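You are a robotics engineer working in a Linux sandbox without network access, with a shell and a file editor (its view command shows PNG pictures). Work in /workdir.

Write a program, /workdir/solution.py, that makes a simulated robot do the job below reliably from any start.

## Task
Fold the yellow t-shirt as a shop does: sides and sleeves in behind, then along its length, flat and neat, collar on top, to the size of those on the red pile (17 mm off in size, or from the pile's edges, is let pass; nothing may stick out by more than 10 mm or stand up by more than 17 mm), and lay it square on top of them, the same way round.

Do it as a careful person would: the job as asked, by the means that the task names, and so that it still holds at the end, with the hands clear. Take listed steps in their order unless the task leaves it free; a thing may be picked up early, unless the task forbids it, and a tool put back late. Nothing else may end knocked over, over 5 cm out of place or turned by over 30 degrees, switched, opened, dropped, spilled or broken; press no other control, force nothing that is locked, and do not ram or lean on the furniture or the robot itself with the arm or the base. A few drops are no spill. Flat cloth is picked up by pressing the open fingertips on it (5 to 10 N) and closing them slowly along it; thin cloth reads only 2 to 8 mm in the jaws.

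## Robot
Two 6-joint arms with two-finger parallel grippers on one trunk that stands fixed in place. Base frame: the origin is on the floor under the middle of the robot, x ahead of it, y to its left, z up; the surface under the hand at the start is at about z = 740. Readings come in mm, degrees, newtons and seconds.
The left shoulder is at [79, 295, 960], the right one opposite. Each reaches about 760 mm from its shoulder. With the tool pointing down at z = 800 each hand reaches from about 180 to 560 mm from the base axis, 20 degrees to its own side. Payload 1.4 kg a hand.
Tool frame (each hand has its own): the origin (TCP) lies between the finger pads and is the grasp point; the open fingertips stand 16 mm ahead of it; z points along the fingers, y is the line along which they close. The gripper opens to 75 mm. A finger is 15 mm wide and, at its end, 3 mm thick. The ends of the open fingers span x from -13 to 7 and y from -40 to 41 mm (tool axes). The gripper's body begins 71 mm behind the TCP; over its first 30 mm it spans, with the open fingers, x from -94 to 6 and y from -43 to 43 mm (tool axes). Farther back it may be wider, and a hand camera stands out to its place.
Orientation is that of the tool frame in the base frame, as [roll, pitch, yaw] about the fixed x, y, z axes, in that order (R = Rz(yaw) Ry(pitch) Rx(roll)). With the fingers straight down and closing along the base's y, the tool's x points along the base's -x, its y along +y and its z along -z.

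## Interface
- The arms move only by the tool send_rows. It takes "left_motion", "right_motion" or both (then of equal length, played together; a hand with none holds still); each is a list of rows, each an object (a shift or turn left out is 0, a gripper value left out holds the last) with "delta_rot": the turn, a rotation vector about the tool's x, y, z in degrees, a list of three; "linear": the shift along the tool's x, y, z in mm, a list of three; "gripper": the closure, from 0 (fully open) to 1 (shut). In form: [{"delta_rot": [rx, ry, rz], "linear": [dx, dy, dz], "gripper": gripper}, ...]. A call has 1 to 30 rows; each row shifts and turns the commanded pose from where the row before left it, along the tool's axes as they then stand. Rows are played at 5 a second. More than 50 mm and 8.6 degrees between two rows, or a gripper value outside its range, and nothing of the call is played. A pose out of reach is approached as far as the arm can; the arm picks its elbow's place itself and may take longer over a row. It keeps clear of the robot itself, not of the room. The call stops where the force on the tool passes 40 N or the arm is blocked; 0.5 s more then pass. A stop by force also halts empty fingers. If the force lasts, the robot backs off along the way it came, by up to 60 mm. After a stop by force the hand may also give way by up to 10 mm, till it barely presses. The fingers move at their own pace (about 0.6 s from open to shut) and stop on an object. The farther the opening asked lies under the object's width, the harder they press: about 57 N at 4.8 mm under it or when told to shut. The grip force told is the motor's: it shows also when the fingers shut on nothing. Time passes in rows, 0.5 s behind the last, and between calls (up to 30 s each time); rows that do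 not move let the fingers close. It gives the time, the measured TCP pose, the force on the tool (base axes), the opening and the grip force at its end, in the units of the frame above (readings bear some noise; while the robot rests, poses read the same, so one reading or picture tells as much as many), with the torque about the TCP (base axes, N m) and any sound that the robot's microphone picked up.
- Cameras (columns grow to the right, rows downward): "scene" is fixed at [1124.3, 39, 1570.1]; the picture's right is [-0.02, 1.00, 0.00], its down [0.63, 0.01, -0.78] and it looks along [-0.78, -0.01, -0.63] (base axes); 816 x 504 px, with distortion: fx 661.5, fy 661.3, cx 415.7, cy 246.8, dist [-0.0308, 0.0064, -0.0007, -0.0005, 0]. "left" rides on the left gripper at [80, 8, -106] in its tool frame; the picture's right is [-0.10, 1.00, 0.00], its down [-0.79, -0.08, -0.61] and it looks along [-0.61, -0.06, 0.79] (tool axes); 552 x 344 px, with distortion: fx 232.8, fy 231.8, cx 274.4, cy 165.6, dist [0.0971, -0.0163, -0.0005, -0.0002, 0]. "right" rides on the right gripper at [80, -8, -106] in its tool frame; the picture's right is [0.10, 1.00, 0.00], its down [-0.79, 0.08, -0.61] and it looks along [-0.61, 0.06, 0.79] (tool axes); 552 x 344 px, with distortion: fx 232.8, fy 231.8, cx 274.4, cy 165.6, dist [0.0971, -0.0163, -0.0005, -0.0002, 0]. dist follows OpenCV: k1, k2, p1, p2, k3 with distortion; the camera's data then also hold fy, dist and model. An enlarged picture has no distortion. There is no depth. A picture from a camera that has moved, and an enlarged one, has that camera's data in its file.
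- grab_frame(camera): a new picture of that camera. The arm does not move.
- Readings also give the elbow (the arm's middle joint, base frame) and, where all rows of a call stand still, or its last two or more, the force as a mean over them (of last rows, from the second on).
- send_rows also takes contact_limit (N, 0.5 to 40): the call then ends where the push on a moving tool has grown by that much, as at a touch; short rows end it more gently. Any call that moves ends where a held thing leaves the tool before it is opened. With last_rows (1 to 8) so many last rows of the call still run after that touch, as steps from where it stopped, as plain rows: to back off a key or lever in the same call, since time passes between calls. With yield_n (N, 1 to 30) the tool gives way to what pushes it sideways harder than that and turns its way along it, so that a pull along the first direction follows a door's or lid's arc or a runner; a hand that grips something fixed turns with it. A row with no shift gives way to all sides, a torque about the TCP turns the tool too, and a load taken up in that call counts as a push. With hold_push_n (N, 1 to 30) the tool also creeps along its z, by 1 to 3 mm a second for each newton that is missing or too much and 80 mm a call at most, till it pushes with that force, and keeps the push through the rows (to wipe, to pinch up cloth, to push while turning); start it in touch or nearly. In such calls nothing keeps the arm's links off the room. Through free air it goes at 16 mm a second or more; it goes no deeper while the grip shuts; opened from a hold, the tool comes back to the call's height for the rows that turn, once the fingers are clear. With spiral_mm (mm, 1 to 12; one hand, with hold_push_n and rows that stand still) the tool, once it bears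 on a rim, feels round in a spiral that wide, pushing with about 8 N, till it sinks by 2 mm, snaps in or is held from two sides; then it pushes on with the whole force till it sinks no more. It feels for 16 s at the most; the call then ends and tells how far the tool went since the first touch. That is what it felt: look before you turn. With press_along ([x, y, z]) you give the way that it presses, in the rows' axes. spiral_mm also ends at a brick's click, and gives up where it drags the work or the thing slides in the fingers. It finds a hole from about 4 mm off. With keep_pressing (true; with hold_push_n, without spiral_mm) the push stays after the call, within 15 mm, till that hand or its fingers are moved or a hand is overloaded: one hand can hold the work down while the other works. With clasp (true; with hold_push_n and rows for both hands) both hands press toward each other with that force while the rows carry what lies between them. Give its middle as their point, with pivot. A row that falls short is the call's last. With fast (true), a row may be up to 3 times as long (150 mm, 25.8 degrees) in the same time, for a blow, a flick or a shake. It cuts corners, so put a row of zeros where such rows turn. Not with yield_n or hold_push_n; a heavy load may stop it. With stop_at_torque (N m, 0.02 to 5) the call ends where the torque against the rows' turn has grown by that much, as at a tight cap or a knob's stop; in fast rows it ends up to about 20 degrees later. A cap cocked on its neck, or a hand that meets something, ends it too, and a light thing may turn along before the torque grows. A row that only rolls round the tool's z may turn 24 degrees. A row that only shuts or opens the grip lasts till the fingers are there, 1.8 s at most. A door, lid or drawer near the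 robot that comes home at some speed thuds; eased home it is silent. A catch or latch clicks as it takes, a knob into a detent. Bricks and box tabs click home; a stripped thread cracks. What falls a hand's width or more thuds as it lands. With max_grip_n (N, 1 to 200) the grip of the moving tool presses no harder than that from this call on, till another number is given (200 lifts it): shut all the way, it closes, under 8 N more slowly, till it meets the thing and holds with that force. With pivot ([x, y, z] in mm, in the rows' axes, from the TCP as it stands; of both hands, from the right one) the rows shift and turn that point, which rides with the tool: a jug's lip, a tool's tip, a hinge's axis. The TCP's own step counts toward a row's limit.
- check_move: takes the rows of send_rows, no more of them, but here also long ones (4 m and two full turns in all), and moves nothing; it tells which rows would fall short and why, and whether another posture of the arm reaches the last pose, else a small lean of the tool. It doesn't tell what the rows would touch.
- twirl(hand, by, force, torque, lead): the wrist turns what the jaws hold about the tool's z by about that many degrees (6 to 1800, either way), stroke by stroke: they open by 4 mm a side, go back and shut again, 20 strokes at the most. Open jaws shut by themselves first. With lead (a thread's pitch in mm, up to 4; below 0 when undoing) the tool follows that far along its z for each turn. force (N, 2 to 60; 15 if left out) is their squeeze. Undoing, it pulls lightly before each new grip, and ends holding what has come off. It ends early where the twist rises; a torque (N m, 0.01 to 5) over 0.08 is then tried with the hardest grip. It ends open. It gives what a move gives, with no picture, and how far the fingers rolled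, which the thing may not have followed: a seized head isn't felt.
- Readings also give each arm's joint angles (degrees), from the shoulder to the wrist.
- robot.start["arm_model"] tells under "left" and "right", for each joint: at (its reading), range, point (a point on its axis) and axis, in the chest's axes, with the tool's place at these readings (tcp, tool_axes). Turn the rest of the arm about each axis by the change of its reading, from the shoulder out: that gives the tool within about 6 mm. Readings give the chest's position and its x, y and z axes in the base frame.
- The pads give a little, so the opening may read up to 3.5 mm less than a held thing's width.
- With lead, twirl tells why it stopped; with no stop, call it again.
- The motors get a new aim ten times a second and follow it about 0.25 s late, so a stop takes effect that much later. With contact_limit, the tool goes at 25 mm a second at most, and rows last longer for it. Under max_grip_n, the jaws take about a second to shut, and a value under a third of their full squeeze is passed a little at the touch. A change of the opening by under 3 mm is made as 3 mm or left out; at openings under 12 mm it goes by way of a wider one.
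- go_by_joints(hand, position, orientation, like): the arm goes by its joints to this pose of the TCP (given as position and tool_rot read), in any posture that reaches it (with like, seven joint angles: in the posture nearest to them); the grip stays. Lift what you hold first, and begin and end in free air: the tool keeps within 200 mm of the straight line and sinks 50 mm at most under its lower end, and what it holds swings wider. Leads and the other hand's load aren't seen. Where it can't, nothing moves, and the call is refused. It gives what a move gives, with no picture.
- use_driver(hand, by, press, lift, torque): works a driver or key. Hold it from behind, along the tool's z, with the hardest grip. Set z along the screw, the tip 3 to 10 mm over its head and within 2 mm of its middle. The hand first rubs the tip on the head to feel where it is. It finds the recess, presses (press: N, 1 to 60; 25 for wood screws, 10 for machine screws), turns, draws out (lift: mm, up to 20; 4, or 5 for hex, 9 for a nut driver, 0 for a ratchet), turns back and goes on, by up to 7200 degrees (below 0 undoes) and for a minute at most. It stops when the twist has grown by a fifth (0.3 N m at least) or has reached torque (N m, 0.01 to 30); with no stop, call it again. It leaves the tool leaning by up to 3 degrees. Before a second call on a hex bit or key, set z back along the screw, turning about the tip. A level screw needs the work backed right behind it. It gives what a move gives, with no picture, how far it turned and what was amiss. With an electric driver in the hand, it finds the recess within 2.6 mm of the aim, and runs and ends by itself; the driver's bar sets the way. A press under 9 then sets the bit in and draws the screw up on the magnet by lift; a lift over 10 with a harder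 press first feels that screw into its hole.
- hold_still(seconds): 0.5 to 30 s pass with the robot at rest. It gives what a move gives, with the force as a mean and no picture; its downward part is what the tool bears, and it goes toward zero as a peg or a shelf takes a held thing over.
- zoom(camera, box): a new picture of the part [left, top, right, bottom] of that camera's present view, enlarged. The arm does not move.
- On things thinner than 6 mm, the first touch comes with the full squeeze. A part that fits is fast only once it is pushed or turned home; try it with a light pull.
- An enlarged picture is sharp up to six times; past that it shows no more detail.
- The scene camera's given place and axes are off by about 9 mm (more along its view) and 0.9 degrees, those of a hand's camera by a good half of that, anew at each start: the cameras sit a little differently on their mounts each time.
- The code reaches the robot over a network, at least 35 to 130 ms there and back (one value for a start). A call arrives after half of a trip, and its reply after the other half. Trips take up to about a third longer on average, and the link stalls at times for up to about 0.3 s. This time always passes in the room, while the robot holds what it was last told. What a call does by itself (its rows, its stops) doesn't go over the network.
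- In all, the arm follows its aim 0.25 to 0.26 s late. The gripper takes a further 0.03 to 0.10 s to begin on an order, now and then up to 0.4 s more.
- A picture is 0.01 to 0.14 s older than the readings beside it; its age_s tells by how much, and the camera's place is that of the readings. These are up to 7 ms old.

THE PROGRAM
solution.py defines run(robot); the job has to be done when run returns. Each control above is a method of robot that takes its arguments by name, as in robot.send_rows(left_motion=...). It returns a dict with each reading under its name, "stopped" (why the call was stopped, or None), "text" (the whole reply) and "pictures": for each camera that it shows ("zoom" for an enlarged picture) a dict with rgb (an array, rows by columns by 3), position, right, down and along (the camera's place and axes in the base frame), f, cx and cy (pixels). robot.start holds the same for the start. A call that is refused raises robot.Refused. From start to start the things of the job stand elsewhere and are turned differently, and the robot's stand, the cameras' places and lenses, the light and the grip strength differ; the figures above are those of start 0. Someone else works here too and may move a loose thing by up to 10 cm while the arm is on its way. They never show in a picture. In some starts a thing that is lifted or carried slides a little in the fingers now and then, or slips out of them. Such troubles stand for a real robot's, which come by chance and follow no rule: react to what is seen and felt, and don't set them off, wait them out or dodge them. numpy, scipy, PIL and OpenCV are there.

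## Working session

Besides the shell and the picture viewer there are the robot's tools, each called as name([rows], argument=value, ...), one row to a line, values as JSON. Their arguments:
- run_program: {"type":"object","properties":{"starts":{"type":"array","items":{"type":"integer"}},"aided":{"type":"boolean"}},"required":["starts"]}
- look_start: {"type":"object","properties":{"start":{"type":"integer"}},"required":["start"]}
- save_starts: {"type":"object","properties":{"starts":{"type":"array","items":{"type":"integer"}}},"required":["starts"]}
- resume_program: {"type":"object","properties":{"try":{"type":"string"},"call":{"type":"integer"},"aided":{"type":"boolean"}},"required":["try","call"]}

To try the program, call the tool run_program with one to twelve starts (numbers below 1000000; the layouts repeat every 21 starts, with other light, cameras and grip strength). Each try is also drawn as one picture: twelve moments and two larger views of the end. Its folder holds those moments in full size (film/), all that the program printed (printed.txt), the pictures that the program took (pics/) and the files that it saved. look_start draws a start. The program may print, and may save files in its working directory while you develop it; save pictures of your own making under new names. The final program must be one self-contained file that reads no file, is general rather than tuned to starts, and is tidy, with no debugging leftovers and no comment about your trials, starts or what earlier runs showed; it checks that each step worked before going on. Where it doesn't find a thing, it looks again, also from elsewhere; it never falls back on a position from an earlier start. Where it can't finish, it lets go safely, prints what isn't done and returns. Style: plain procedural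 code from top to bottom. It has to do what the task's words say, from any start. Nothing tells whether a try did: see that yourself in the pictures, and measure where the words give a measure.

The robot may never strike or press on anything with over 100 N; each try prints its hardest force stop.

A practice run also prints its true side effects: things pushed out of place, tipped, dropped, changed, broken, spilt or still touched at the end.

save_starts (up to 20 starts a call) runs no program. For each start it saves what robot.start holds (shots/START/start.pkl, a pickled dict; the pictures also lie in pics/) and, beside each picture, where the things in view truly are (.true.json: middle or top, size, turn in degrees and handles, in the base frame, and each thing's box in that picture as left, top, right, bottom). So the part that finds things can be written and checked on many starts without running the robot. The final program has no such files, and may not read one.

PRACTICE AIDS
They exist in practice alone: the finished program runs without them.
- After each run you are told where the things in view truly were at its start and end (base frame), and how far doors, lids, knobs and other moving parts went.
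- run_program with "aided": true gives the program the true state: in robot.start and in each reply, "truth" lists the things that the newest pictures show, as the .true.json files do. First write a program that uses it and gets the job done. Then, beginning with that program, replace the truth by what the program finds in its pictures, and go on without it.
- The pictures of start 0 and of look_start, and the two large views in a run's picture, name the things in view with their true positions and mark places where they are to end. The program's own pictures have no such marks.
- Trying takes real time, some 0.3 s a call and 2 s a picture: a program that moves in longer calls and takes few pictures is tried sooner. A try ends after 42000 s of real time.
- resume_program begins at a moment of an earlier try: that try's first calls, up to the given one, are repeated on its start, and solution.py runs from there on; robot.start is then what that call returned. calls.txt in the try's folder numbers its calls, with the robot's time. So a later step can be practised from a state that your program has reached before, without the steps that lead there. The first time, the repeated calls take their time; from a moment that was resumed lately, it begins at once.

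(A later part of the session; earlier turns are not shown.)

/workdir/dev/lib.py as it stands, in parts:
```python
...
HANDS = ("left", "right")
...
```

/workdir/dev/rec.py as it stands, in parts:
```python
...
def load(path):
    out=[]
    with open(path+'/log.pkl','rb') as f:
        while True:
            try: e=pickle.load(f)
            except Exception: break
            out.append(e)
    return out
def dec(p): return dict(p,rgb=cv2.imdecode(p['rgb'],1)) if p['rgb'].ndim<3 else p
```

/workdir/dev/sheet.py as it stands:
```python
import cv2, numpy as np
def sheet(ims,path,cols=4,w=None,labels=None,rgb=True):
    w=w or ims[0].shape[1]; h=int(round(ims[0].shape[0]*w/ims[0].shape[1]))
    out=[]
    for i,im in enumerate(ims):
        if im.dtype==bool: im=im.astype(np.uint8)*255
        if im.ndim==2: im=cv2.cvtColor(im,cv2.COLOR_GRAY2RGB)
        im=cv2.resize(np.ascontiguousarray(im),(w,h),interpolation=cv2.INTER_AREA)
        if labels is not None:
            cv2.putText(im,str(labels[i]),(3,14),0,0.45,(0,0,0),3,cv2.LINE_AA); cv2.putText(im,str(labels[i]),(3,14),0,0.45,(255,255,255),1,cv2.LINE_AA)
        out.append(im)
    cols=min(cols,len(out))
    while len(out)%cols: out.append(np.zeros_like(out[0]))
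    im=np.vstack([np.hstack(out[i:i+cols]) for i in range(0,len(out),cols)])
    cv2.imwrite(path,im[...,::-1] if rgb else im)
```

```bash
cd /workdir/dev; cat dbg.py rec.py show.py peeks.py both.sh x3.py build.py
```

```text
"""Development helpers: top-down pictures and replay of logged runs."""
import sys; sys.path.insert(0,'/workdir/dev')
from lib import *
from rec import *
from sheet import sheet
np.set_printoptions(precision=1,suppress=True,linewidth=220)
def top_grid(centre,size,res):
    g=np.mgrid[size/2:-size/2:-res,size/2:-size/2:-res]
    return np.moveaxis(g,0,-1)+centre
def top_px(p,centre,size,res): return np.round(((size/2-(np.asarray(p)[...,:2]-centre))/res)[...,::-1]).astype(np.int32)
def top_view(bot,views,centre,size=800,res=1.5,z=None):
    P=at_height(top_grid(centre,size,res),z or bot.table_z+4).astype('f4'); acc=0; W=1e-12
    for v in views:
        C,A=camera_pose(bot,v); d=P-C
        ok=np.ones(v.rgb.shape[:2],'u1')
        if v.camera in HANDS and 'dist' in v.lens: ok[gripper_mask(v.camera)]=0
        ok=np.pad(ok[1:-1,1:-1],1); known=cv2.morphologyEx(v.masks.max(2),cv2.MORPH_CLOSE,disk(4))>0
        w=np.minimum(cv2.distanceTransform(ok*known,cv2.DIST_L2,3)/10,1)**3+1e-6*ok
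        w=seen_at(bot,v,w.astype('f4'),P)*(-d[...,2]/length(d))**16
        im=v.rgb.astype('f4')*np.exp([bot.casts[v.camera][0],0,bot.casts[v.camera][1]]).astype('f4')
        g=v.masks[...,0]>0
        if g.sum()>500: im*=160/np.median(im[...,1][g])
        acc=acc+seen_at(bot,v,im,P)*w[...,None]; W=W+w
    return np.clip(acc/W[...,None],0,255).astype('u1')
def things(robot,name): return [t for t in robot.truth if name in t['name']]
class Replay:
    """Answers calls from a log, in order."""
    Refused=RuntimeError
    def __init__(s,run):
        s.L=[e for e in load('/workdir/runs/'+run) if not e[1].startswith('note')]; s.i=0; s.start=s._get()
    def _get(s):
        d=dict(s.L[s.i][3]); s.i+=1; d['pictures']={c:dec(p) for c,p in d['pictures'].items()}
        if d.get('truth'): s.truth=d['truth']
        return d
    def note(s,*a,**k): pass
    def __getattr__(s,name):
        def call(**k):
            assert s.L[s.i][1]==name,(s.i,s.L[s.i][1],name)
            return s._get()
        return call
def slim(bot):
    return {k:v for k,v in vars(bot).items() if k in('errors','arms','scene_errors','table','table_z','pile','mounts','casts','fingertips')}|{'lenses':{h:{k:v for k,v in l.items() if k!='rgb'} for h,l in bot.lenses.items()}}
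def pack(views): return [{k:(cv2.imencode('.png',x,[cv2.IMWRITE_PNG_COMPRESSION,1])[1] if k=='rgb' else x) for k,x in vars(v).items() if k!='masks'} for v in views]
def unpack(k):
    bot=SimpleNamespace(**k['bot']); views=[]
    for d in k['views']:
        v=SimpleNamespace(**d); v.rgb=cv2.imdecode(v.rgb,1); v.masks=colour_masks(v.rgb,bot.casts[v.camera]); views.append(v)
    return bot,views
def notes(run,name): return [(e[0],e[2]) for e in load('/workdir/runs/'+run) if e[1]=='note:'+name]
def start_no():
    import os; return int(os.getcwd().split('start')[-1].split('_')[0])
def keep(robot,bot,name,shirt,**k):
    robot.note('look',what=name,bot=slim(bot),views=[{a:b for a,b in vars(v).items() if a not in('masks','rgb')} for v in shirt.views],outline=shirt.outline,truth=robot.truth,**k)
    y=things(robot,'yellow')
    print('LOOK',name,'area',len(shirt.points)*4,y[0] if y else None,flush=True)
def looks(run):
    """(name,bot,views,note) for each kept look; pictures are matched by camera place."""
    L=load('/workdir/runs/'+run); pics={}; out=[]
    for n,name,k,d in L:
        for c,p in d.get('pictures',{}).items(): pics[c,tuple(np.array(p['position'],float))]=p
        if name=='note:look':
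            bot=SimpleNamespace(**k['bot']); views=[]
            for x in k['views']:
                v=SimpleNamespace(**x); v.rgb=dec(pics.get((v.camera,tuple(v.told[0]))))['rgb']; v.masks=colour_masks(v.rgb,bot.casts[v.camera]); views.append(v)
            out.append((k['what'],bot,views,dict(k,n=n)))
    return out
def resumed(robot,run,what):
    """The bot as it was kept in an earlier run, with a known aim."""
    k=[e[2] for e in load('/workdir/runs/'+run) if e[1]=='note:look' and (e[2]['what']==what or e[0]==what)][-1]
    bot=SimpleNamespace(**k['bot'],robot=robot,reply=robot.start,views=[None]*50,aim_lost=set(HANDS),lookouts={h:lookouts(h) for h in HANDS})
    if 'left_position' not in bot.reply: bot.reply=robot.hold_still(seconds=0.5)
    bot.aim={h:read_joints(bot.reply,h) for h in HANDS}; regain_aim(bot)
    return bot,k
def variant():
    import os
    for i in range(100):
        try: os.mkdir(f'/tmp/variant/{i}'); return i
        except FileExistsError: pass
def guarded(f):
    def run(robot):
        import traceback
        try: f(Rec(robot))
        except Exception: traceback.print_exc(file=sys.stdout)
        print('cpu',time.process_time(),time.strftime('%H:%M:%S')); print(' '*3000)
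    return run
def close_up(bot,hand,tag=''):
    bot.robot.grab_frame(camera=hand)
def peek(bot,point,half=110,camera='scene',tag=''):
    """A zoomed picture round a point."""
    v=SimpleNamespace(camera=camera,nudge=np.zeros(3))
    if camera=='scene':
        if not hasattr(bot,'scene_pic'): bot.scene_pic=bot.robot.grab_frame(camera='scene')['pictures']['scene']
        v.told=told_pose(bot.scene_pic); lens=bot.scene_pic; W,H=816,504
    else:
        v.q=read_joints(bot.reply,camera); v.torques=weight_torques(AS_TOLD[camera],v.q); lens=bot.lenses[camera]; W,H=552,344
    C,A=camera_pose(bot,v); p=np.r_[point[:2],point[2] if len(point)>2 else bot.table_z+15]
    c=pixels_of(lens,(p-C)@A); r=lens['f']*half/length(p-C)*np.array([1,H/W]); c=np.clip(c,r,[W,H]-r)
    try: bot.robot.zoom(camera=camera,box=np.clip(np.r_[c-r,c+r],0,[W,H,W,H]).astype(int).tolist()); bot.robot.note('peek',tag=tag)
    except Exception as e: print('peek',e)
def look(bot,name,near,height=3,**k):
    s=find_shirt(bot,near,height); keep(bot.robot,bot,name,s,**k); return s
"""Development wrapper: logs calls and keeps pictures with the readings beside them."""
import time, pickle, cv2, numpy as np, os
class Rec:
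    def __init__(s,robot,verbose=True):
        s._r=robot; s.start=robot.start; s.Refused=robot.Refused; s.n=0; s.t0=time.time(); s.last=robot.start; s.verbose=verbose
        s.truth=robot.start.get('truth')
        s.f=open('log.pkl','wb'); s._keep('start',{},robot.start)
        print('wall start',time.strftime('%H:%M:%S'))
    def _keep(s,name,k,r):
        d={a:b for a,b in r.items() if a!='pictures'}
        d['pictures']={c:dict(p,rgb=cv2.imencode('.png',p['rgb'],[cv2.IMWRITE_PNG_COMPRESSION,1])[1]) for c,p in r.get('pictures',{}).items()}
        pickle.dump((s.n,name,k,d),s.f); s.f.flush()
    def note(s,name,**k):
        pickle.dump((s.n,'note:'+name,k,{}),s.f); s.f.flush()
    def __getattr__(s,name):
        def call(**k):
            t=time.time(); s.n+=1
            r=getattr(s._r,name)(**k)
            s._keep(name,k,r)
            if r.get('truth'): s.truth=r['truth']
            if 'time_s' in r:
                s.last=r
                if s.verbose:
                    ex=[f'{a}: {b}' for a,b in r.items() if 'reach' in a or 'sound' in a or 'heard' in a]
                    print(f"  #{s.n} {name} t={r['time_s']} real={time.time()-t:.0f}/{time.time()-s.t0:.0f}",*[f"{h[0].upper()} {r[h+'_position']} F{r[h+'_force']} w{r[h+'_gripper_width']}" for h in('left','right')],r['stopped'] or '',*ex,flush=True)
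            return r
        return call
def load(path):
    out=[]
    with open(path+'/log.pkl','rb') as f:
        while True:
            try: e=pickle.load(f)
            except Exception: break
            out.append(e)
    return out
def dec(p): return dict(p,rgb=cv2.imdecode(p['rgb'],1)) if p['rgb'].ndim<3 else p
"""show.py run [starts] : top-down pictures of all kept looks"""
from dbg import *
import glob,os
def draw(name,bot,views,k,size=760,res=2.0,centre=None):
    o=k['outline']; c=(o.max(0)+o.min(0))/2 if centre is None else centre
    im=top_view(bot,[v for v in views if v.camera!='scene'] ,c,size,res).copy()
    for t in k.get('truth') or []:
        if 'yellow' in t['name'] and 'own_corners' in t:
            for p,col in zip(t['own_corners']+[t['neck']],[(0,0,255),(0,200,255),(255,0,0),(255,0,255),(255,255,255)]):
                cv2.circle(im,tuple(top_px(np.array(p),c,size,res).tolist()),3,col,1,cv2.LINE_AA)
    for line in k.get('lines',[]): cv2.polylines(im,[top_px(np.array(line),c,size,res)],False,(0,0,0),1,cv2.LINE_AA)
    for p in k.get('marks',[]): cv2.drawMarker(im,tuple(top_px(np.array(p),c,size,res).tolist()),(0,0,0),cv2.MARKER_CROSS,7)
    return im
if __name__=='__main__':
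    ims=[];lab=[]; opt=dict(a.split('=') for a in sys.argv[2:] if '=' in a); S=[a for a in sys.argv[2:] if '=' not in a]
    runs=[r for a in sys.argv[1].split(',') for r in ([f'{a}_start{s}' for s in S] or sorted((os.path.basename(p) for p in glob.glob(f'/workdir/runs/{a}_*')),key=lambda r:int(r.split('start')[1].split('_')[0])))]
    for r in runs:
        for name,bot,views,k in eval('looks(r)[%s]'%opt.get('k',':')):
            ims.append(draw(name,bot,views,k,int(opt.get('size',700)),float(opt.get('res',2.2)))); lab.append(f"{r.split('start')[1]} #{k['n']} {name}")
    sheet(ims,'/workdir/view/a.png',int(opt.get('cols',6)),labels=lab)
"""peeks.py cols width run... : all peek pictures"""
from dbg import *
ims=[];lab=[]
for spec in sys.argv[3:]:
    r,*pick=spec.split(':',1); L=load('/workdir/runs/'+(r if 'start' in r else r.replace('_','_start',1))); got=[]
    for e,f in zip(L,L[1:]):
        if f[1]=='note:peek' and 'zoom' in e[3].get('pictures',{}): got.append((dec(e[3]['pictures']['zoom'])['rgb'],f"{r} {f[2]['tag']}"))
    if pick: got=[g for g in got if any(p in g[1] for p in pick[0].split(','))]
    ims+=[g[0] for g in got]; lab+=[g[1] for g in got]
sheet(ims,'/workdir/view/b.png',int(sys.argv[1]),int(sys.argv[2]),labels=lab)
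#!/bin/sh
cd /workdir; python3 -c "
import cv2,numpy as np
a=cv2.imread('view/a.png');b=cv2.imread('view/b.png');W=max(a.shape[1],b.shape[1])
cv2.imwrite('view/c.png',np.vstack([np.pad(x,((0,0),(0,W-x.shape[1]),(0,0))) for x in(a,b)]))"
import os; os.environ["OPENBLAS_NUM_THREADS"]="1"
import sys; sys.path.insert(0,'/workdir/dev')
from dbg import *
def look(bot,name,near,height=3,**k):
    s=find_shirt(bot,near,height); keep(bot.robot,bot,name,s,**k); return s
def true_face(bot,pose):
    c=np.array(things(bot.robot,'yellow')[0]['own_corners'])[:,:2]
    y=from_table(pose,c)[:,1]
    return bool(y[3]>y[2])
def collar_zoom(bot,pose,tag):
    pts=at_height(to_table(pose,[[x,y] for x in (10,-90) for y in (-80,80)]),bot.table_z+3)
    for again in range(2):
        qual={h:sight_quality(bot,h,joints_now(bot,h)[None],pts).min() for h in HANDS}; h=max(qual,key=qual.get)
        if qual[h]>0.6 or again: break
        look_at(bot,pts[:,:2],[])
    v=snap(bot,h); C,A=camera_pose(bot,v); px=pixels_of(v.lens,(pts-C)@A)
    box=np.clip(np.r_[px.min(0)-4,px.max(0)+4],0,[551,343,551,343]).astype(int).tolist()
    try: p=bot.robot.zoom(camera=h,box=box)['pictures']['zoom']
    except Exception as e: print('zoom',e); return
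    bot.robot.note('collar',bot=slim(bot),hand=h,q=v.q,pose=pose,face=true_face(bot,pose),tag=tag)
def do(bot,move,name,inward=None,mirror=False):
    print('MOVE',name,'strain %.1f'%move.strain,'cost',getattr(move,'cost',None),getattr(move,'lay',''),{h:(tip_pose(bot.arms[h],move.starts[h])[0],tip_pose(bot.arms[h],move.paths[h][-1])[0]) for h in move.paths})
    ok=pinch(bot,move.starts,move.opening,inward)
    for h in move.paths:
        bot.robot.grab_frame(camera=h); off=tip_now(bot,h)-tip_pose(bot.arms[h],move.starts[h])[0]; print('  got',h,off)
        if mirror:
            off[2]=0; w=np.r_[move.way,0]; shift=off-2*w*(off@w); n=len(move.paths[h])
            move.paths[h]=shifted(bot,h,move.paths[h],off+(shift-off)*np.linspace(0,1,n+1)[1:,None])
    if ok:
        n=len(move.paths[h]); cuts={'side':[0,7,14,n],'carry':[0,4,11,14,n]}.get(name,[0,n//2,n]); sp=np.broadcast_to(move.speeds,n)
        for a,b in zip(cuts,cuts[1:]):
            if b>a and ok:
                ok=play(bot,{h:p[a:b] for h,p in move.paths.items()},speed=sp[a:b]) and all(holding(bot,h) for h in move.paths)
                bot.robot.grab_frame(camera='scene')
        for h in move.paths: bot.robot.grab_frame(camera=h); print('  laid',h,tip_now(bot,h)-tip_pose(bot.arms[h],move.paths[h][-1])[0])
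    let_go(bot,move.paths); print('  carried',ok)
    return ok
def inside(pose,x0,x1,half): return to_table(pose,np.mgrid[x0:x1:15,-half:half+1:15].reshape(2,-1).T)
def spread(bot,V):
    shirt=look(bot,'heap',None,8); last=None; kind=None
    for step in range(9):
        move=None
        if kind=='side':
            pose,share=match_rim(shirt,SHIRT_RIM[:,1]*last.side>-40) if last.folds else match_rim(shirt,RIM_X<1)
            print('FLAT',pose,share,'planned',last.pose,'folds',last.folds)
            bot.robot.note('flat',pose=pose,share=share)
            if share>0.62:
                collar_zoom(bot,pose,'flat')
                if last.folds: return shirt,pose,[last.side]
                if not true_face(bot,pose): return shirt,pose,[-last.side,last.side]
        if kind in('ends','side') or step>0 and len(shirt.points)*4>85000:
            top,ts=match_rim(shirt,TOP_RIM); hem,hs=match_rim(shirt,HEM_RIM); cov=covered(shirt,inside(top,-170,-45,120))
            print('MATCH top %.2f cov %.2f hem %.2f'%(ts,cov,hs))
            for pose,good in sorted([(top,ts-0.42 if cov>0.9 else -1),(hem,hs-0.72)],key=lambda x:-x[1]):
                if good<0 or move: continue
                collar_zoom(bot,pose,'top' if pose is top else 'hem'); opts=[]
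                for side in (1,-1):
                    tips=[tip_near(shirt,to_table(pose,p*[1,side]),r) for p,r in ((SLEEVE_TIP,50),(HEM_CORNER,70))]
                    print(' tips',side,tips)
                    if all(t is not None for t in tips) and 265<length(tips[0]-tips[1])<385:
                        PINCH.across=V.across; opts.append(plan_by_side(bot,shirt,tips,side,true_face(bot,pose))); PINCH.across=0
                opts=[m for m in opts if m]
                if opts: move=min(opts,key=lambda m:m.cost); new='side'
        if not move and kind=='draw':
            x=from_table(last.lay,shirt.outline)[:,0]; ends=[shirt.outline[x.argmax()],shirt.outline[x.argmin()]]
            ends=[e if (t:=tip_near(shirt,e,25)) is None else t for e in ends]; print('LINE',length(ends[0]-ends[1]))
            if length(ends[0]-ends[1])>435: move=plan_by_ends(bot,shirt,ends); new='ends'
        if not move:
            blunt=cloth_around(shirt,40)+np.maximum(25-np.max([pinching_room(bot,h,shirt.outline) for h in HANDS],0),0)/100
            if kind=='draw': blunt+=0.001*(from_table(last.lay,shirt.outline)[:,0]-x.min())
            if kind is None:
                pose,share=match_rim(shirt,CUFF_RIM); blunt+=0.004*np.min([length(shirt.outline-c) for c in to_table(pose,HALF_SHIRT[5:7])],0)
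            move=plan_draw_out(bot,grip_at_tip(shirt,shirt.outline[blunt.argmin()])); new='draw'
        ok=do(bot,move,new); last=move; kind=new if ok else 'failed'
        shirt=look(bot,f'{new} {ok}',move.lying if ok else shirt.outline,6 if new=='draw' else 3,marks=[tip_pose(bot.arms[h],move.paths[h][-1])[0] for h in move.paths],lines=[to_table(move.pose,SHIRT_CORNERS)] if new=='side' else [])
    raise GiveUp('not spread')
@guarded
def run(robot):
    v=[1,2,4,5,6,7,8,9,10,12,15,18].index(start_no()%21)
    V=SimpleNamespace(back=v%2==1,cuff=['anchor','across','plain'][v%3],small=(v//2)%2==1,collar_over=v in(3,4,10),across=90 if v in(2,5,8,11) else 0); print(V)
    bot=wake(robot); bot.fold_back=V.back; survey(bot); find_pile(bot); print('PILE',bot.pile,things(robot,'red'))
    shirt,pose,sides=spread(bot,V)
    opening,inset=(26,12) if V.small else (36,17)
    for side in sides:
        line=np.r_[to_table(pose,[0,side*FOLDED[1]/2]),pose[2]]
        if side==sides[-1]:
            edge=straight_edge(shirt,pose,-side); print('EDGE',None if edge is None else (from_table(pose,edge[:2]),from_table(pose,to_table(edge,[-430,0]))))
            if edge is not None and abs(edge[2]-pose[2])<5: line=np.r_[to_table(edge,[0,side*FOLDED[1]]),edge[2]]
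        cuff=to_table(pose,[-149,222*side]); near=shirt.outline[length(shirt.outline-cuff).argmin()]
        inward=unit(shirt.points[length(shirt.points-near)<35].mean(0)-near); grip=near+inset*inward; print('CUFF',length(near-cuff))
        anchor=V.cuff=='anchor'; ref=grip+inward*(opening/2-2) if anchor else grip
        end=to_table(line,from_table(line,grip)*[1,-1]+[0,8*side])
        move=plan_pull(bot,[(grip,bearing(inward)+90*(V.cuff=='across'))],[end]); move.opening=opening
        ok=do(bot,move,'sleeve',inward if anchor else None,True)
        shirt=look(bot,f'sleeve {V.cuff} {opening}',shirt.outline,7,lines=[to_table(pose,SHIRT_CORNERS),to_table(line,[[0,0],[-430,0]])],marks=[grip,end])
    strip,size=measure_folded(shirt,np.r_[to_table(pose,[-215,0]),pose[2]]); print('STRIP',strip,size)
    top=np.r_[to_table(strip,[size[0]/2,0]),strip[2]]; F=FOLDED[0]+5
    if V.collar_over: a=-16-inset; b=-2*F-a
    else: a=inset-size[0]; b=-2*F-a
    grip,end=to_table(top,[[a,0],[b,0]])
    move=plan_pull(bot,[(grip,top[2])],[end],20); move.opening=opening
    ok=do(bot,move,'length',move.way if V.cuff!='plain' else None,True)
    shirt=look(bot,f'length {V.collar_over}',shirt.outline,10,lines=[to_table(top,[[0,92],[-222,92],[-222,-92],[0,-92]])],marks=[grip,end])
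    guess=np.r_[to_table(top,[-333,0]),top[2]+180] if V.collar_over else np.r_[to_table(top,[-111,0]),top[2]]
    pack,size=measure_folded(shirt,guess); print('PACK',pack,size)
    fold=np.r_[to_table(pack,[-size[0]/2,0]),pack[2]]
    aim=np.r_[to_table(bot.pile.pose,[-size[0]/2,0]),bot.pile.pose[2]]
    move=plan_onto_pile(bot,fold,not V.collar_over,aim)
    ok=do(bot,move,'carry')
    box=to_table(bot.pile.pose,bot.pile.size/2*[[1,1],[1,-1],[-1,-1],[-1,1],[1,1]])
    shirt=look(bot,'placed',box,52,lines=[box],marks=[tip_pose(bot.arms[h],move.paths[h][-1])[0] for h in move.paths])
    pack,size=measure_folded(shirt,bot.pile.pose); print('PLACED',from_table(bot.pile.pose,pack[:2]),pack[2]-bot.pile.pose[2],size,things(robot,'red'))
import glob,sys
src='\n\n'.join(open(f).read() for f in sorted(glob.glob('/workdir/dev/parts/p*.py')))
open('/workdir/dev/lib.py','w').write(src)
if len(sys.argv)>1: open('/workdir/solution.py','w').write(src+''.join('\n\n'+open(f).read() for f in sys.argv[1:] if f!='final'))
```

```bash
cd /workdir; grep -v '^  #' runs/013_start12/printed.txt | cut -c1-420; dev/py dev/peeks.py 4 480 013_12; dev/py dev/show.py 013 k=1: cols=6 size=480 res=1.5; dev/both.sh
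```

```text
wall start 23:39:49
LOOK before area 115428 {'name': 'yellow t-shirt', 'centre': [507.0, 23.0, 745.0], 'corners': [[598.0, -181.0, 746.0], [653.0, 235.0, 753.0], [402.0, 264.0, 744.0], [334.0, -92.0, 745.0]], 'top_z': 769.0, 'own_corners': [[402.0, 264.0, 744.0], [608.0, 211.0, 746.0], [497.0, -97.0, 754.0], [340.0, -33.0, 741.0]], 'lies_open': 0.76, 'neck': [507.0, -177.0, 742.0]}
  plan right strain 0.7 [319.4 -22.8 740.7] jaws 13 -> [533.6 -55.2 763.5] back lean -12 side 9
  plan left strain 0.7 [413.8 247.2 740.7] jaws -41 -> [523.2 230.7 763.5] back lean -15 side -0
  got right [ 1.7 -0.4  2. ] 3.4
  got left [ 1.1 -0.5  0.1] 2.1
  laid right [-1.9 -2.6  2. ]
  laid left [-1.1  0.4  2. ]
  ok True
LOOK side area 80224 {'name': 'yellow t-shirt', 'centre': [532.0, 23.0, 748.0], 'corners': [[596.0, -177.0, 746.0], [646.0, 239.0, 753.0], [469.0, 261.0, 751.0], [420.0, -150.0, 746.0]], 'top_z': 781.0, 'own_corners': [[530.0, 239.0, 755.0], [602.0, 215.0, 746.0], [493.0, -94.0, 754.0], [532.0, -48.0, 759.0]], 'lies_open': 0.54, 'neck': [505.0, -174.0, 742.0]}
STRIP [533.9  31.9 262.3] [431.5 188.1]
  slide strain 1.0044839323399979
  slid right [-0.1  0.  -0.5] way [-0.2 -1.   0. ] twist 0.10750785271450584 [4.2, 1.2, 5.1]
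  slid left [-4.6  1.6 -1.5] way [-0.2 -1.   0. ] twist -0.59887793474362 [4.6, -2.3, 3.3]
LOOK slid area 79892 {'name': 'yellow t-shirt', 'centre': [439.0, -26.0, 748.0], 'corners': [[359.0, -222.0, 747.0], [666.0, 70.0, 754.0], [543.0, 196.0, 751.0], [241.0, -88.0, 744.0]], 'top_z': 779.0, 'own_corners': [[576.0, 139.0, 754.0], [618.0, 79.0, 746.0], [333.0, -93.0, 753.0], [385.0, -80.0, 762.0]], 'lies_open': 0.55, 'neck': [291.0, -161.0, 742.0]}
STRIP [448.4 -20.3 222.2] [434.6 185.5]
  plan right strain 1.6 [ 361.5 -205.3  740.7] jaws 50 -> [633.   41.2 767.5] back lean -44 side -8
  plan left strain 1.6 [258.5 -84.7 740.7] jaws -42 -> [523.  155.3 767.5] back lean 11 side -22
  got right [-3.2  3.6  1.2] 2.5
  got left [-1.2 -0.3  0.9] 0.0
  laid right [-271.5 -246.4  -25.6]
  laid left [-266.  -241.4  -25.9]
  ok False
LOOK length area 75552 {'name': 'yellow t-shirt', 'centre': [440.0, -24.0, 748.0], 'corners': [[365.0, -213.0, 750.0], [662.0, 67.0, 753.0], [542.0, 194.0, 751.0], [247.0, -73.0, 741.0]], 'top_z': 776.0, 'own_corners': [[575.0, 137.0, 754.0], [615.0, 76.0, 746.0], [336.0, -84.0, 752.0], [388.0, -75.0, 761.0]], 'lies_open': 0.54, 'neck': [294.0, -150.0, 742.0]}
PACK [456.9 -12.4 401.6] [410.1 186.2]
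  corner right 0.5751098360729613 swing -33.83555022804097 twist -35.76237402912469
  got [-0.4  1.3  1.7] 4.4
  laid [ 3.9 -0.6  1.4] 4.2
LOOK full area 35980 {'name': 'yellow t-shirt', 'centre': [478.0, -406.0, 790.0], 'corners': [[348.0, -520.0, 767.0], [645.0, -341.0, 765.0], [550.0, -237.0, 742.0], [296.0, -495.0, 751.0]], 'top_z': 827.0, 'own_corners': [[585.0, -285.0, 760.0], [593.0, -309.0, 759.0], [373.0, -421.0, 782.0], [534.0, -339.0, 783.0]], 'lies_open': 0.29, 'neck': [360.0, -446.0, 781.0]}
RED [{'name': 'folded red t-shirt', 'centre': [466.0, -403.0, 771.0], 'size': [189.0, 229.0, 21.0], 'yaw': -81.0, 'tilt': 0, 'foot_top_z': [761.0, 782.0]}, {'name': 'folded red t-shirt', 'centre': [466.0, -394.0, 750.0], 'size': [189.0, 229.0, 21.0], 'yaw': -84.0, 'tilt': 0, 'foot_top_z': [738.0, 762.0]}]
PLACED [ 11.2 -14.4] 25.598682614567203 [301.9 122.2]
  corner right 6.863186681238152 swing -15.598682614567196 twist 13.398396915630144
  got [-7.1 -5.2 -4.6] 7.3
  laid [2.8 3.9 5. ] 6.9
LOOK back area 45496 {'name': 'yellow t-shirt', 'centre': [594.0, -75.0, 759.0], 'corners': [[497.0, -227.0, 746.0], [761.0, -15.0, 758.0], [684.0, 62.0, 751.0], [460.0, -131.0, 752.0]], 'top_z': 796.0, 'own_corners': [[753.0, -5.0, 742.0], [679.0, 4.0, 742.0], [568.0, -104.0, 751.0], [716.0, -81.0, 741.0]], 'lies_open': 0.31, 'neck': [547.0, -146.0, 753.0]}
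RED []
PLACED [12.9 14.7] 17.37438140018807 [352.1 142.8]
  corner right 0.3211918491509798 swing -27.37438140018807 twist -28.846937938754728
  got [-2.   0.6  3. ] 4.0
  laid [-0.2 -3.1  1.7] 3.8
LOOK half area 34124 {'name': 'yellow t-shirt', 'centre': [420.0, -314.0, 771.0], 'corners': [[391.0, -483.0, 786.0], [568.0, -151.0, 742.0], [461.0, -141.0, 752.0], [299.0, -467.0, 742.0]], 'top_z': 813.0, 'own_corners': [[560.0, -149.0, 748.0], [497.0, -194.0, 749.0], [436.0, -466.0, 790.0], [535.0, -288.0, 767.0]], 'lies_open': 0.34, 'neck': [379.0, -452.0, 789.0]}
RED []
PLACED [-15.6  96.1] 53.34209378178302 [325.6 124.1]
cpu 9.834950975 00:07:54
                                                                                                                                                                                                                                                                                                                                                                                                                                    
```

View /workdir/view/c.png

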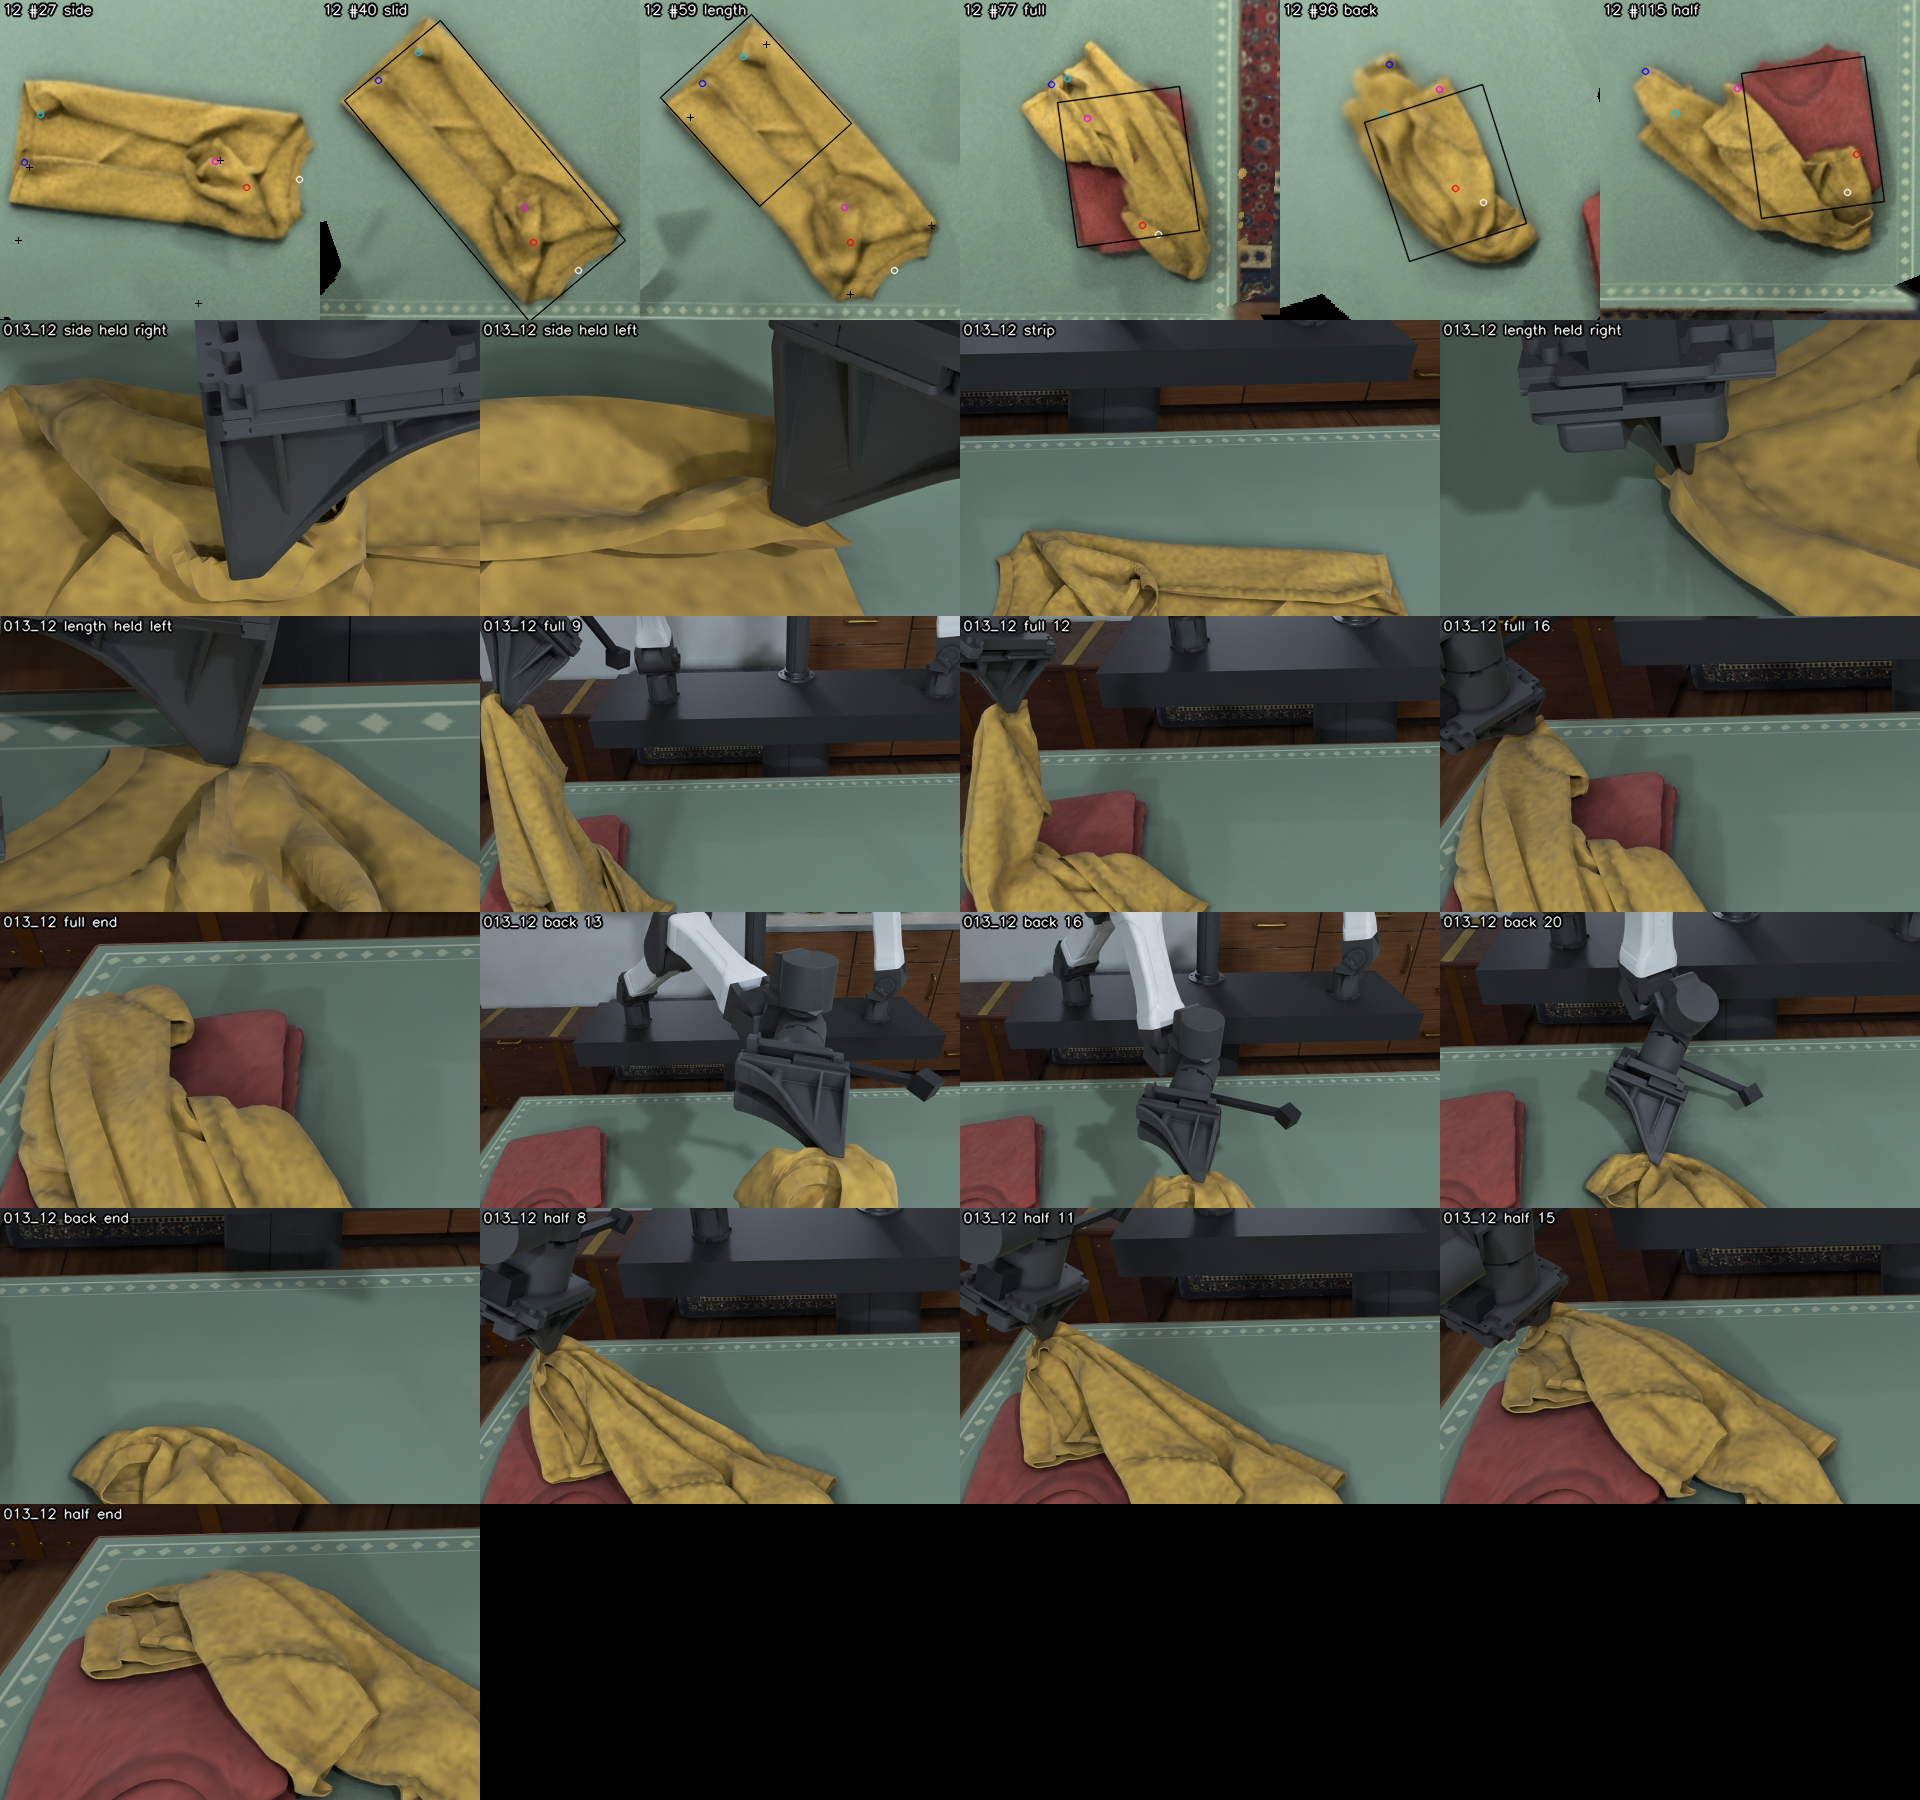

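```bash
cd /workdir; grep -n '^  #\(4[0-9]\|5[0-5]\) ' runs/013_start12/printed.txt | cut -c1-220; cat > /tmp/v.py <<'E'
from dbg import *
L=load('/workdir/runs/013_start12'); ims=[];lab=[]
for n,name,k,d in L:
    if name=='grab_frame' and (12<n<22 or 42<n<54):
        for c,p in d['pictures'].items():
            if c in HANDS: ims.append(cv2.resize(dec(p)['rgb'][60:240,175:375],None,fx=2.2,fy=2.2,interpolation=cv2.INTER_CUBIC)); lab.append(f'{n} {c}')
sheet(ims,'/workdir/view/a.png',4,labels=lab)
E
cd dev; cp /tmp/v.py v.py; ./py v.py
```

```text
34:  #41 send_rows t=258.0 real=12/543 L [256.0, -92.5, 894.1] F[-3.6, 8.0, -2.2] w26.5 R [362.9, -199.9, 892.1] F[5.2, 1.0, -0.4] w26.5 
35:  #42 send_rows t=260.6 real=54/596 L [256.1, -93.9, 763.1] F[-0.4, 1.3, 8.1] w0.0 R [358.2, -194.3, 763.9] F[0.2, 0.8, 8.8] w2.5 
40:  #49 send_rows t=263.0 real=53/672 L [267.9, -61.4, 911.3] F[-3.3, 3.5, -1.0] w30.0 R [370.7, -185.6, 919.9] F[-1.9, -2.2, -1.2] w29.4 
42:  #50 send_rows t=266.2 real=10/682 L [575.3, 243.5, 1063.8] F[6.6, 3.0, 1.8] w74.8 R [480.1, -98.6, 1090.8] F[0.6, 0.2, 0.1] w75.0 
43:  #54 send_rows t=269.7 real=11/698 L [385.9, 221.8, 1160.5] F[1.7, -0.2, 0.3] w74.8 R [386.1, -129.2, 1129.9] F[-1.3, -1.2, -2.4] w75.0 
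```

View /workdir/view/a.png

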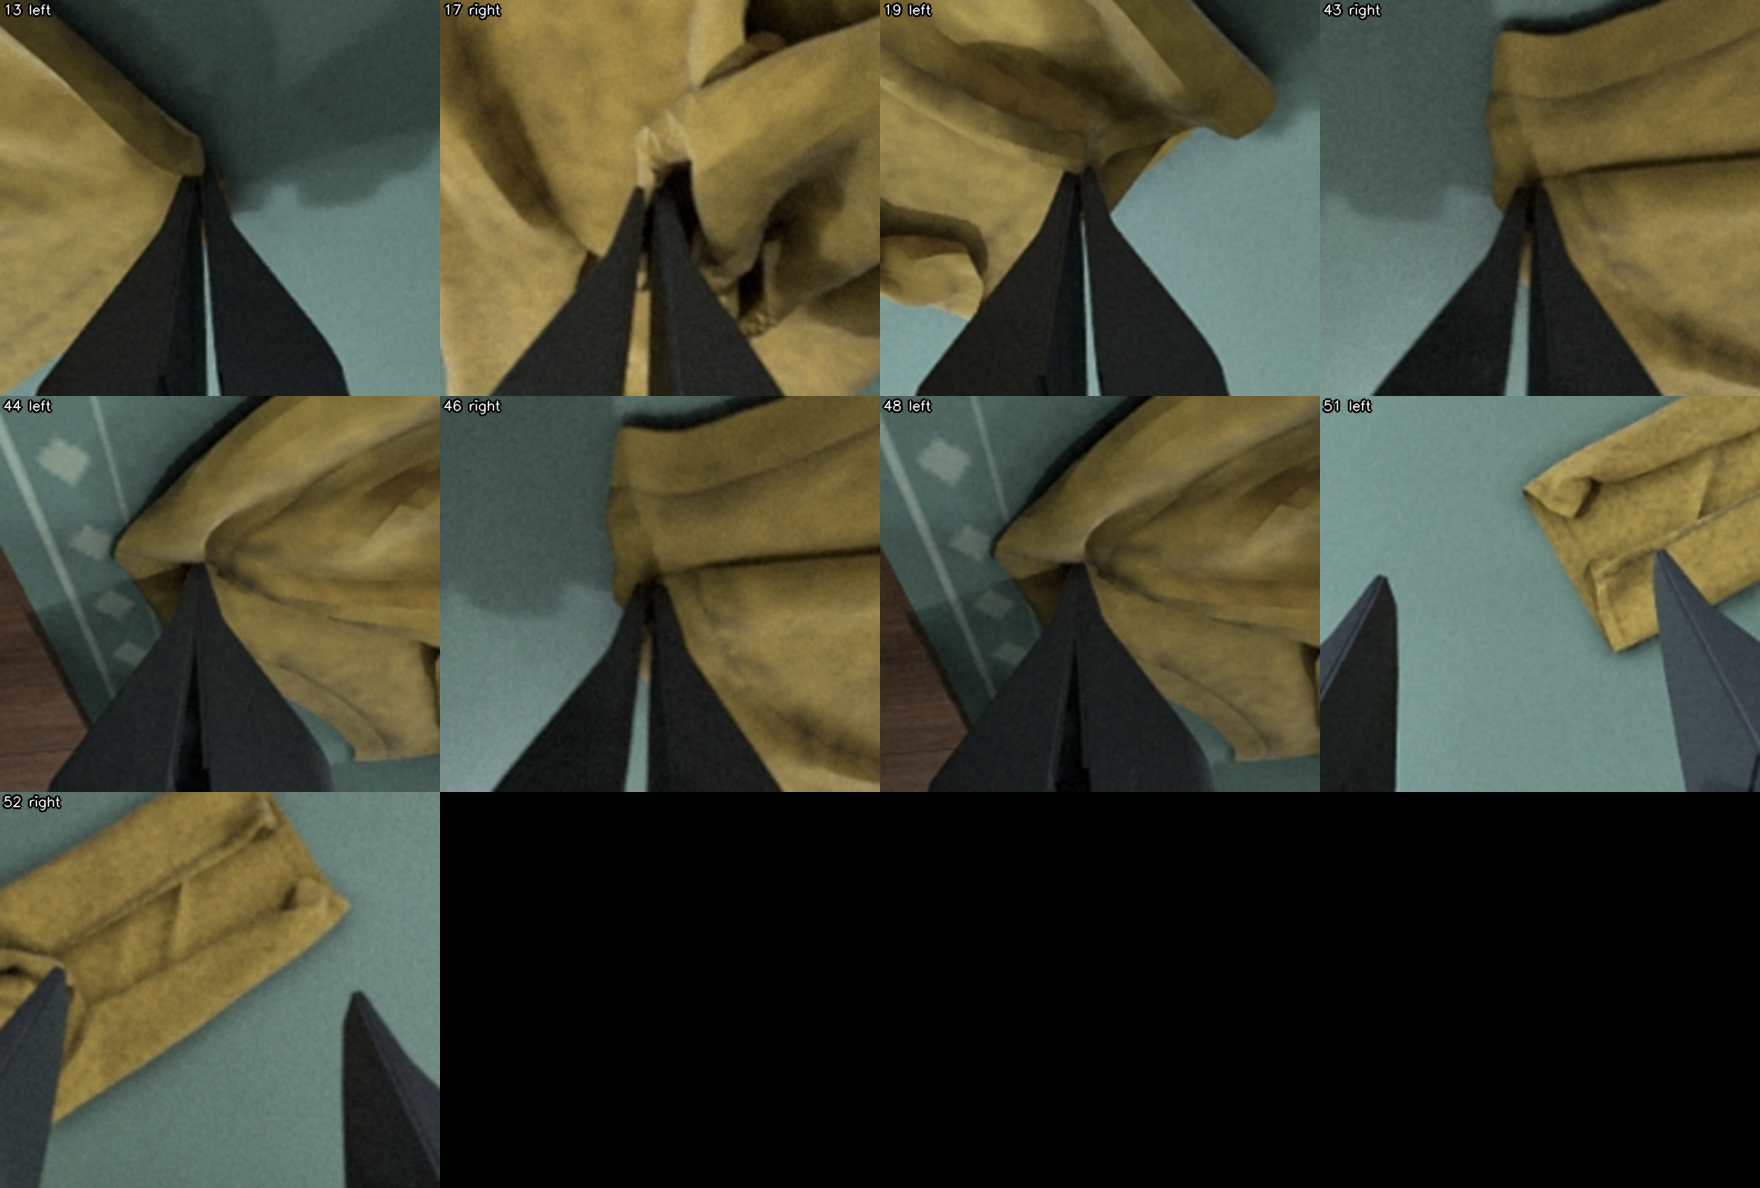

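```bash
cd /workdir; dev/py dev/show.py 010 1 2 4 5 6 7 k=1: cols=8 size=700 res=2.9
```

```text
(no output)
```

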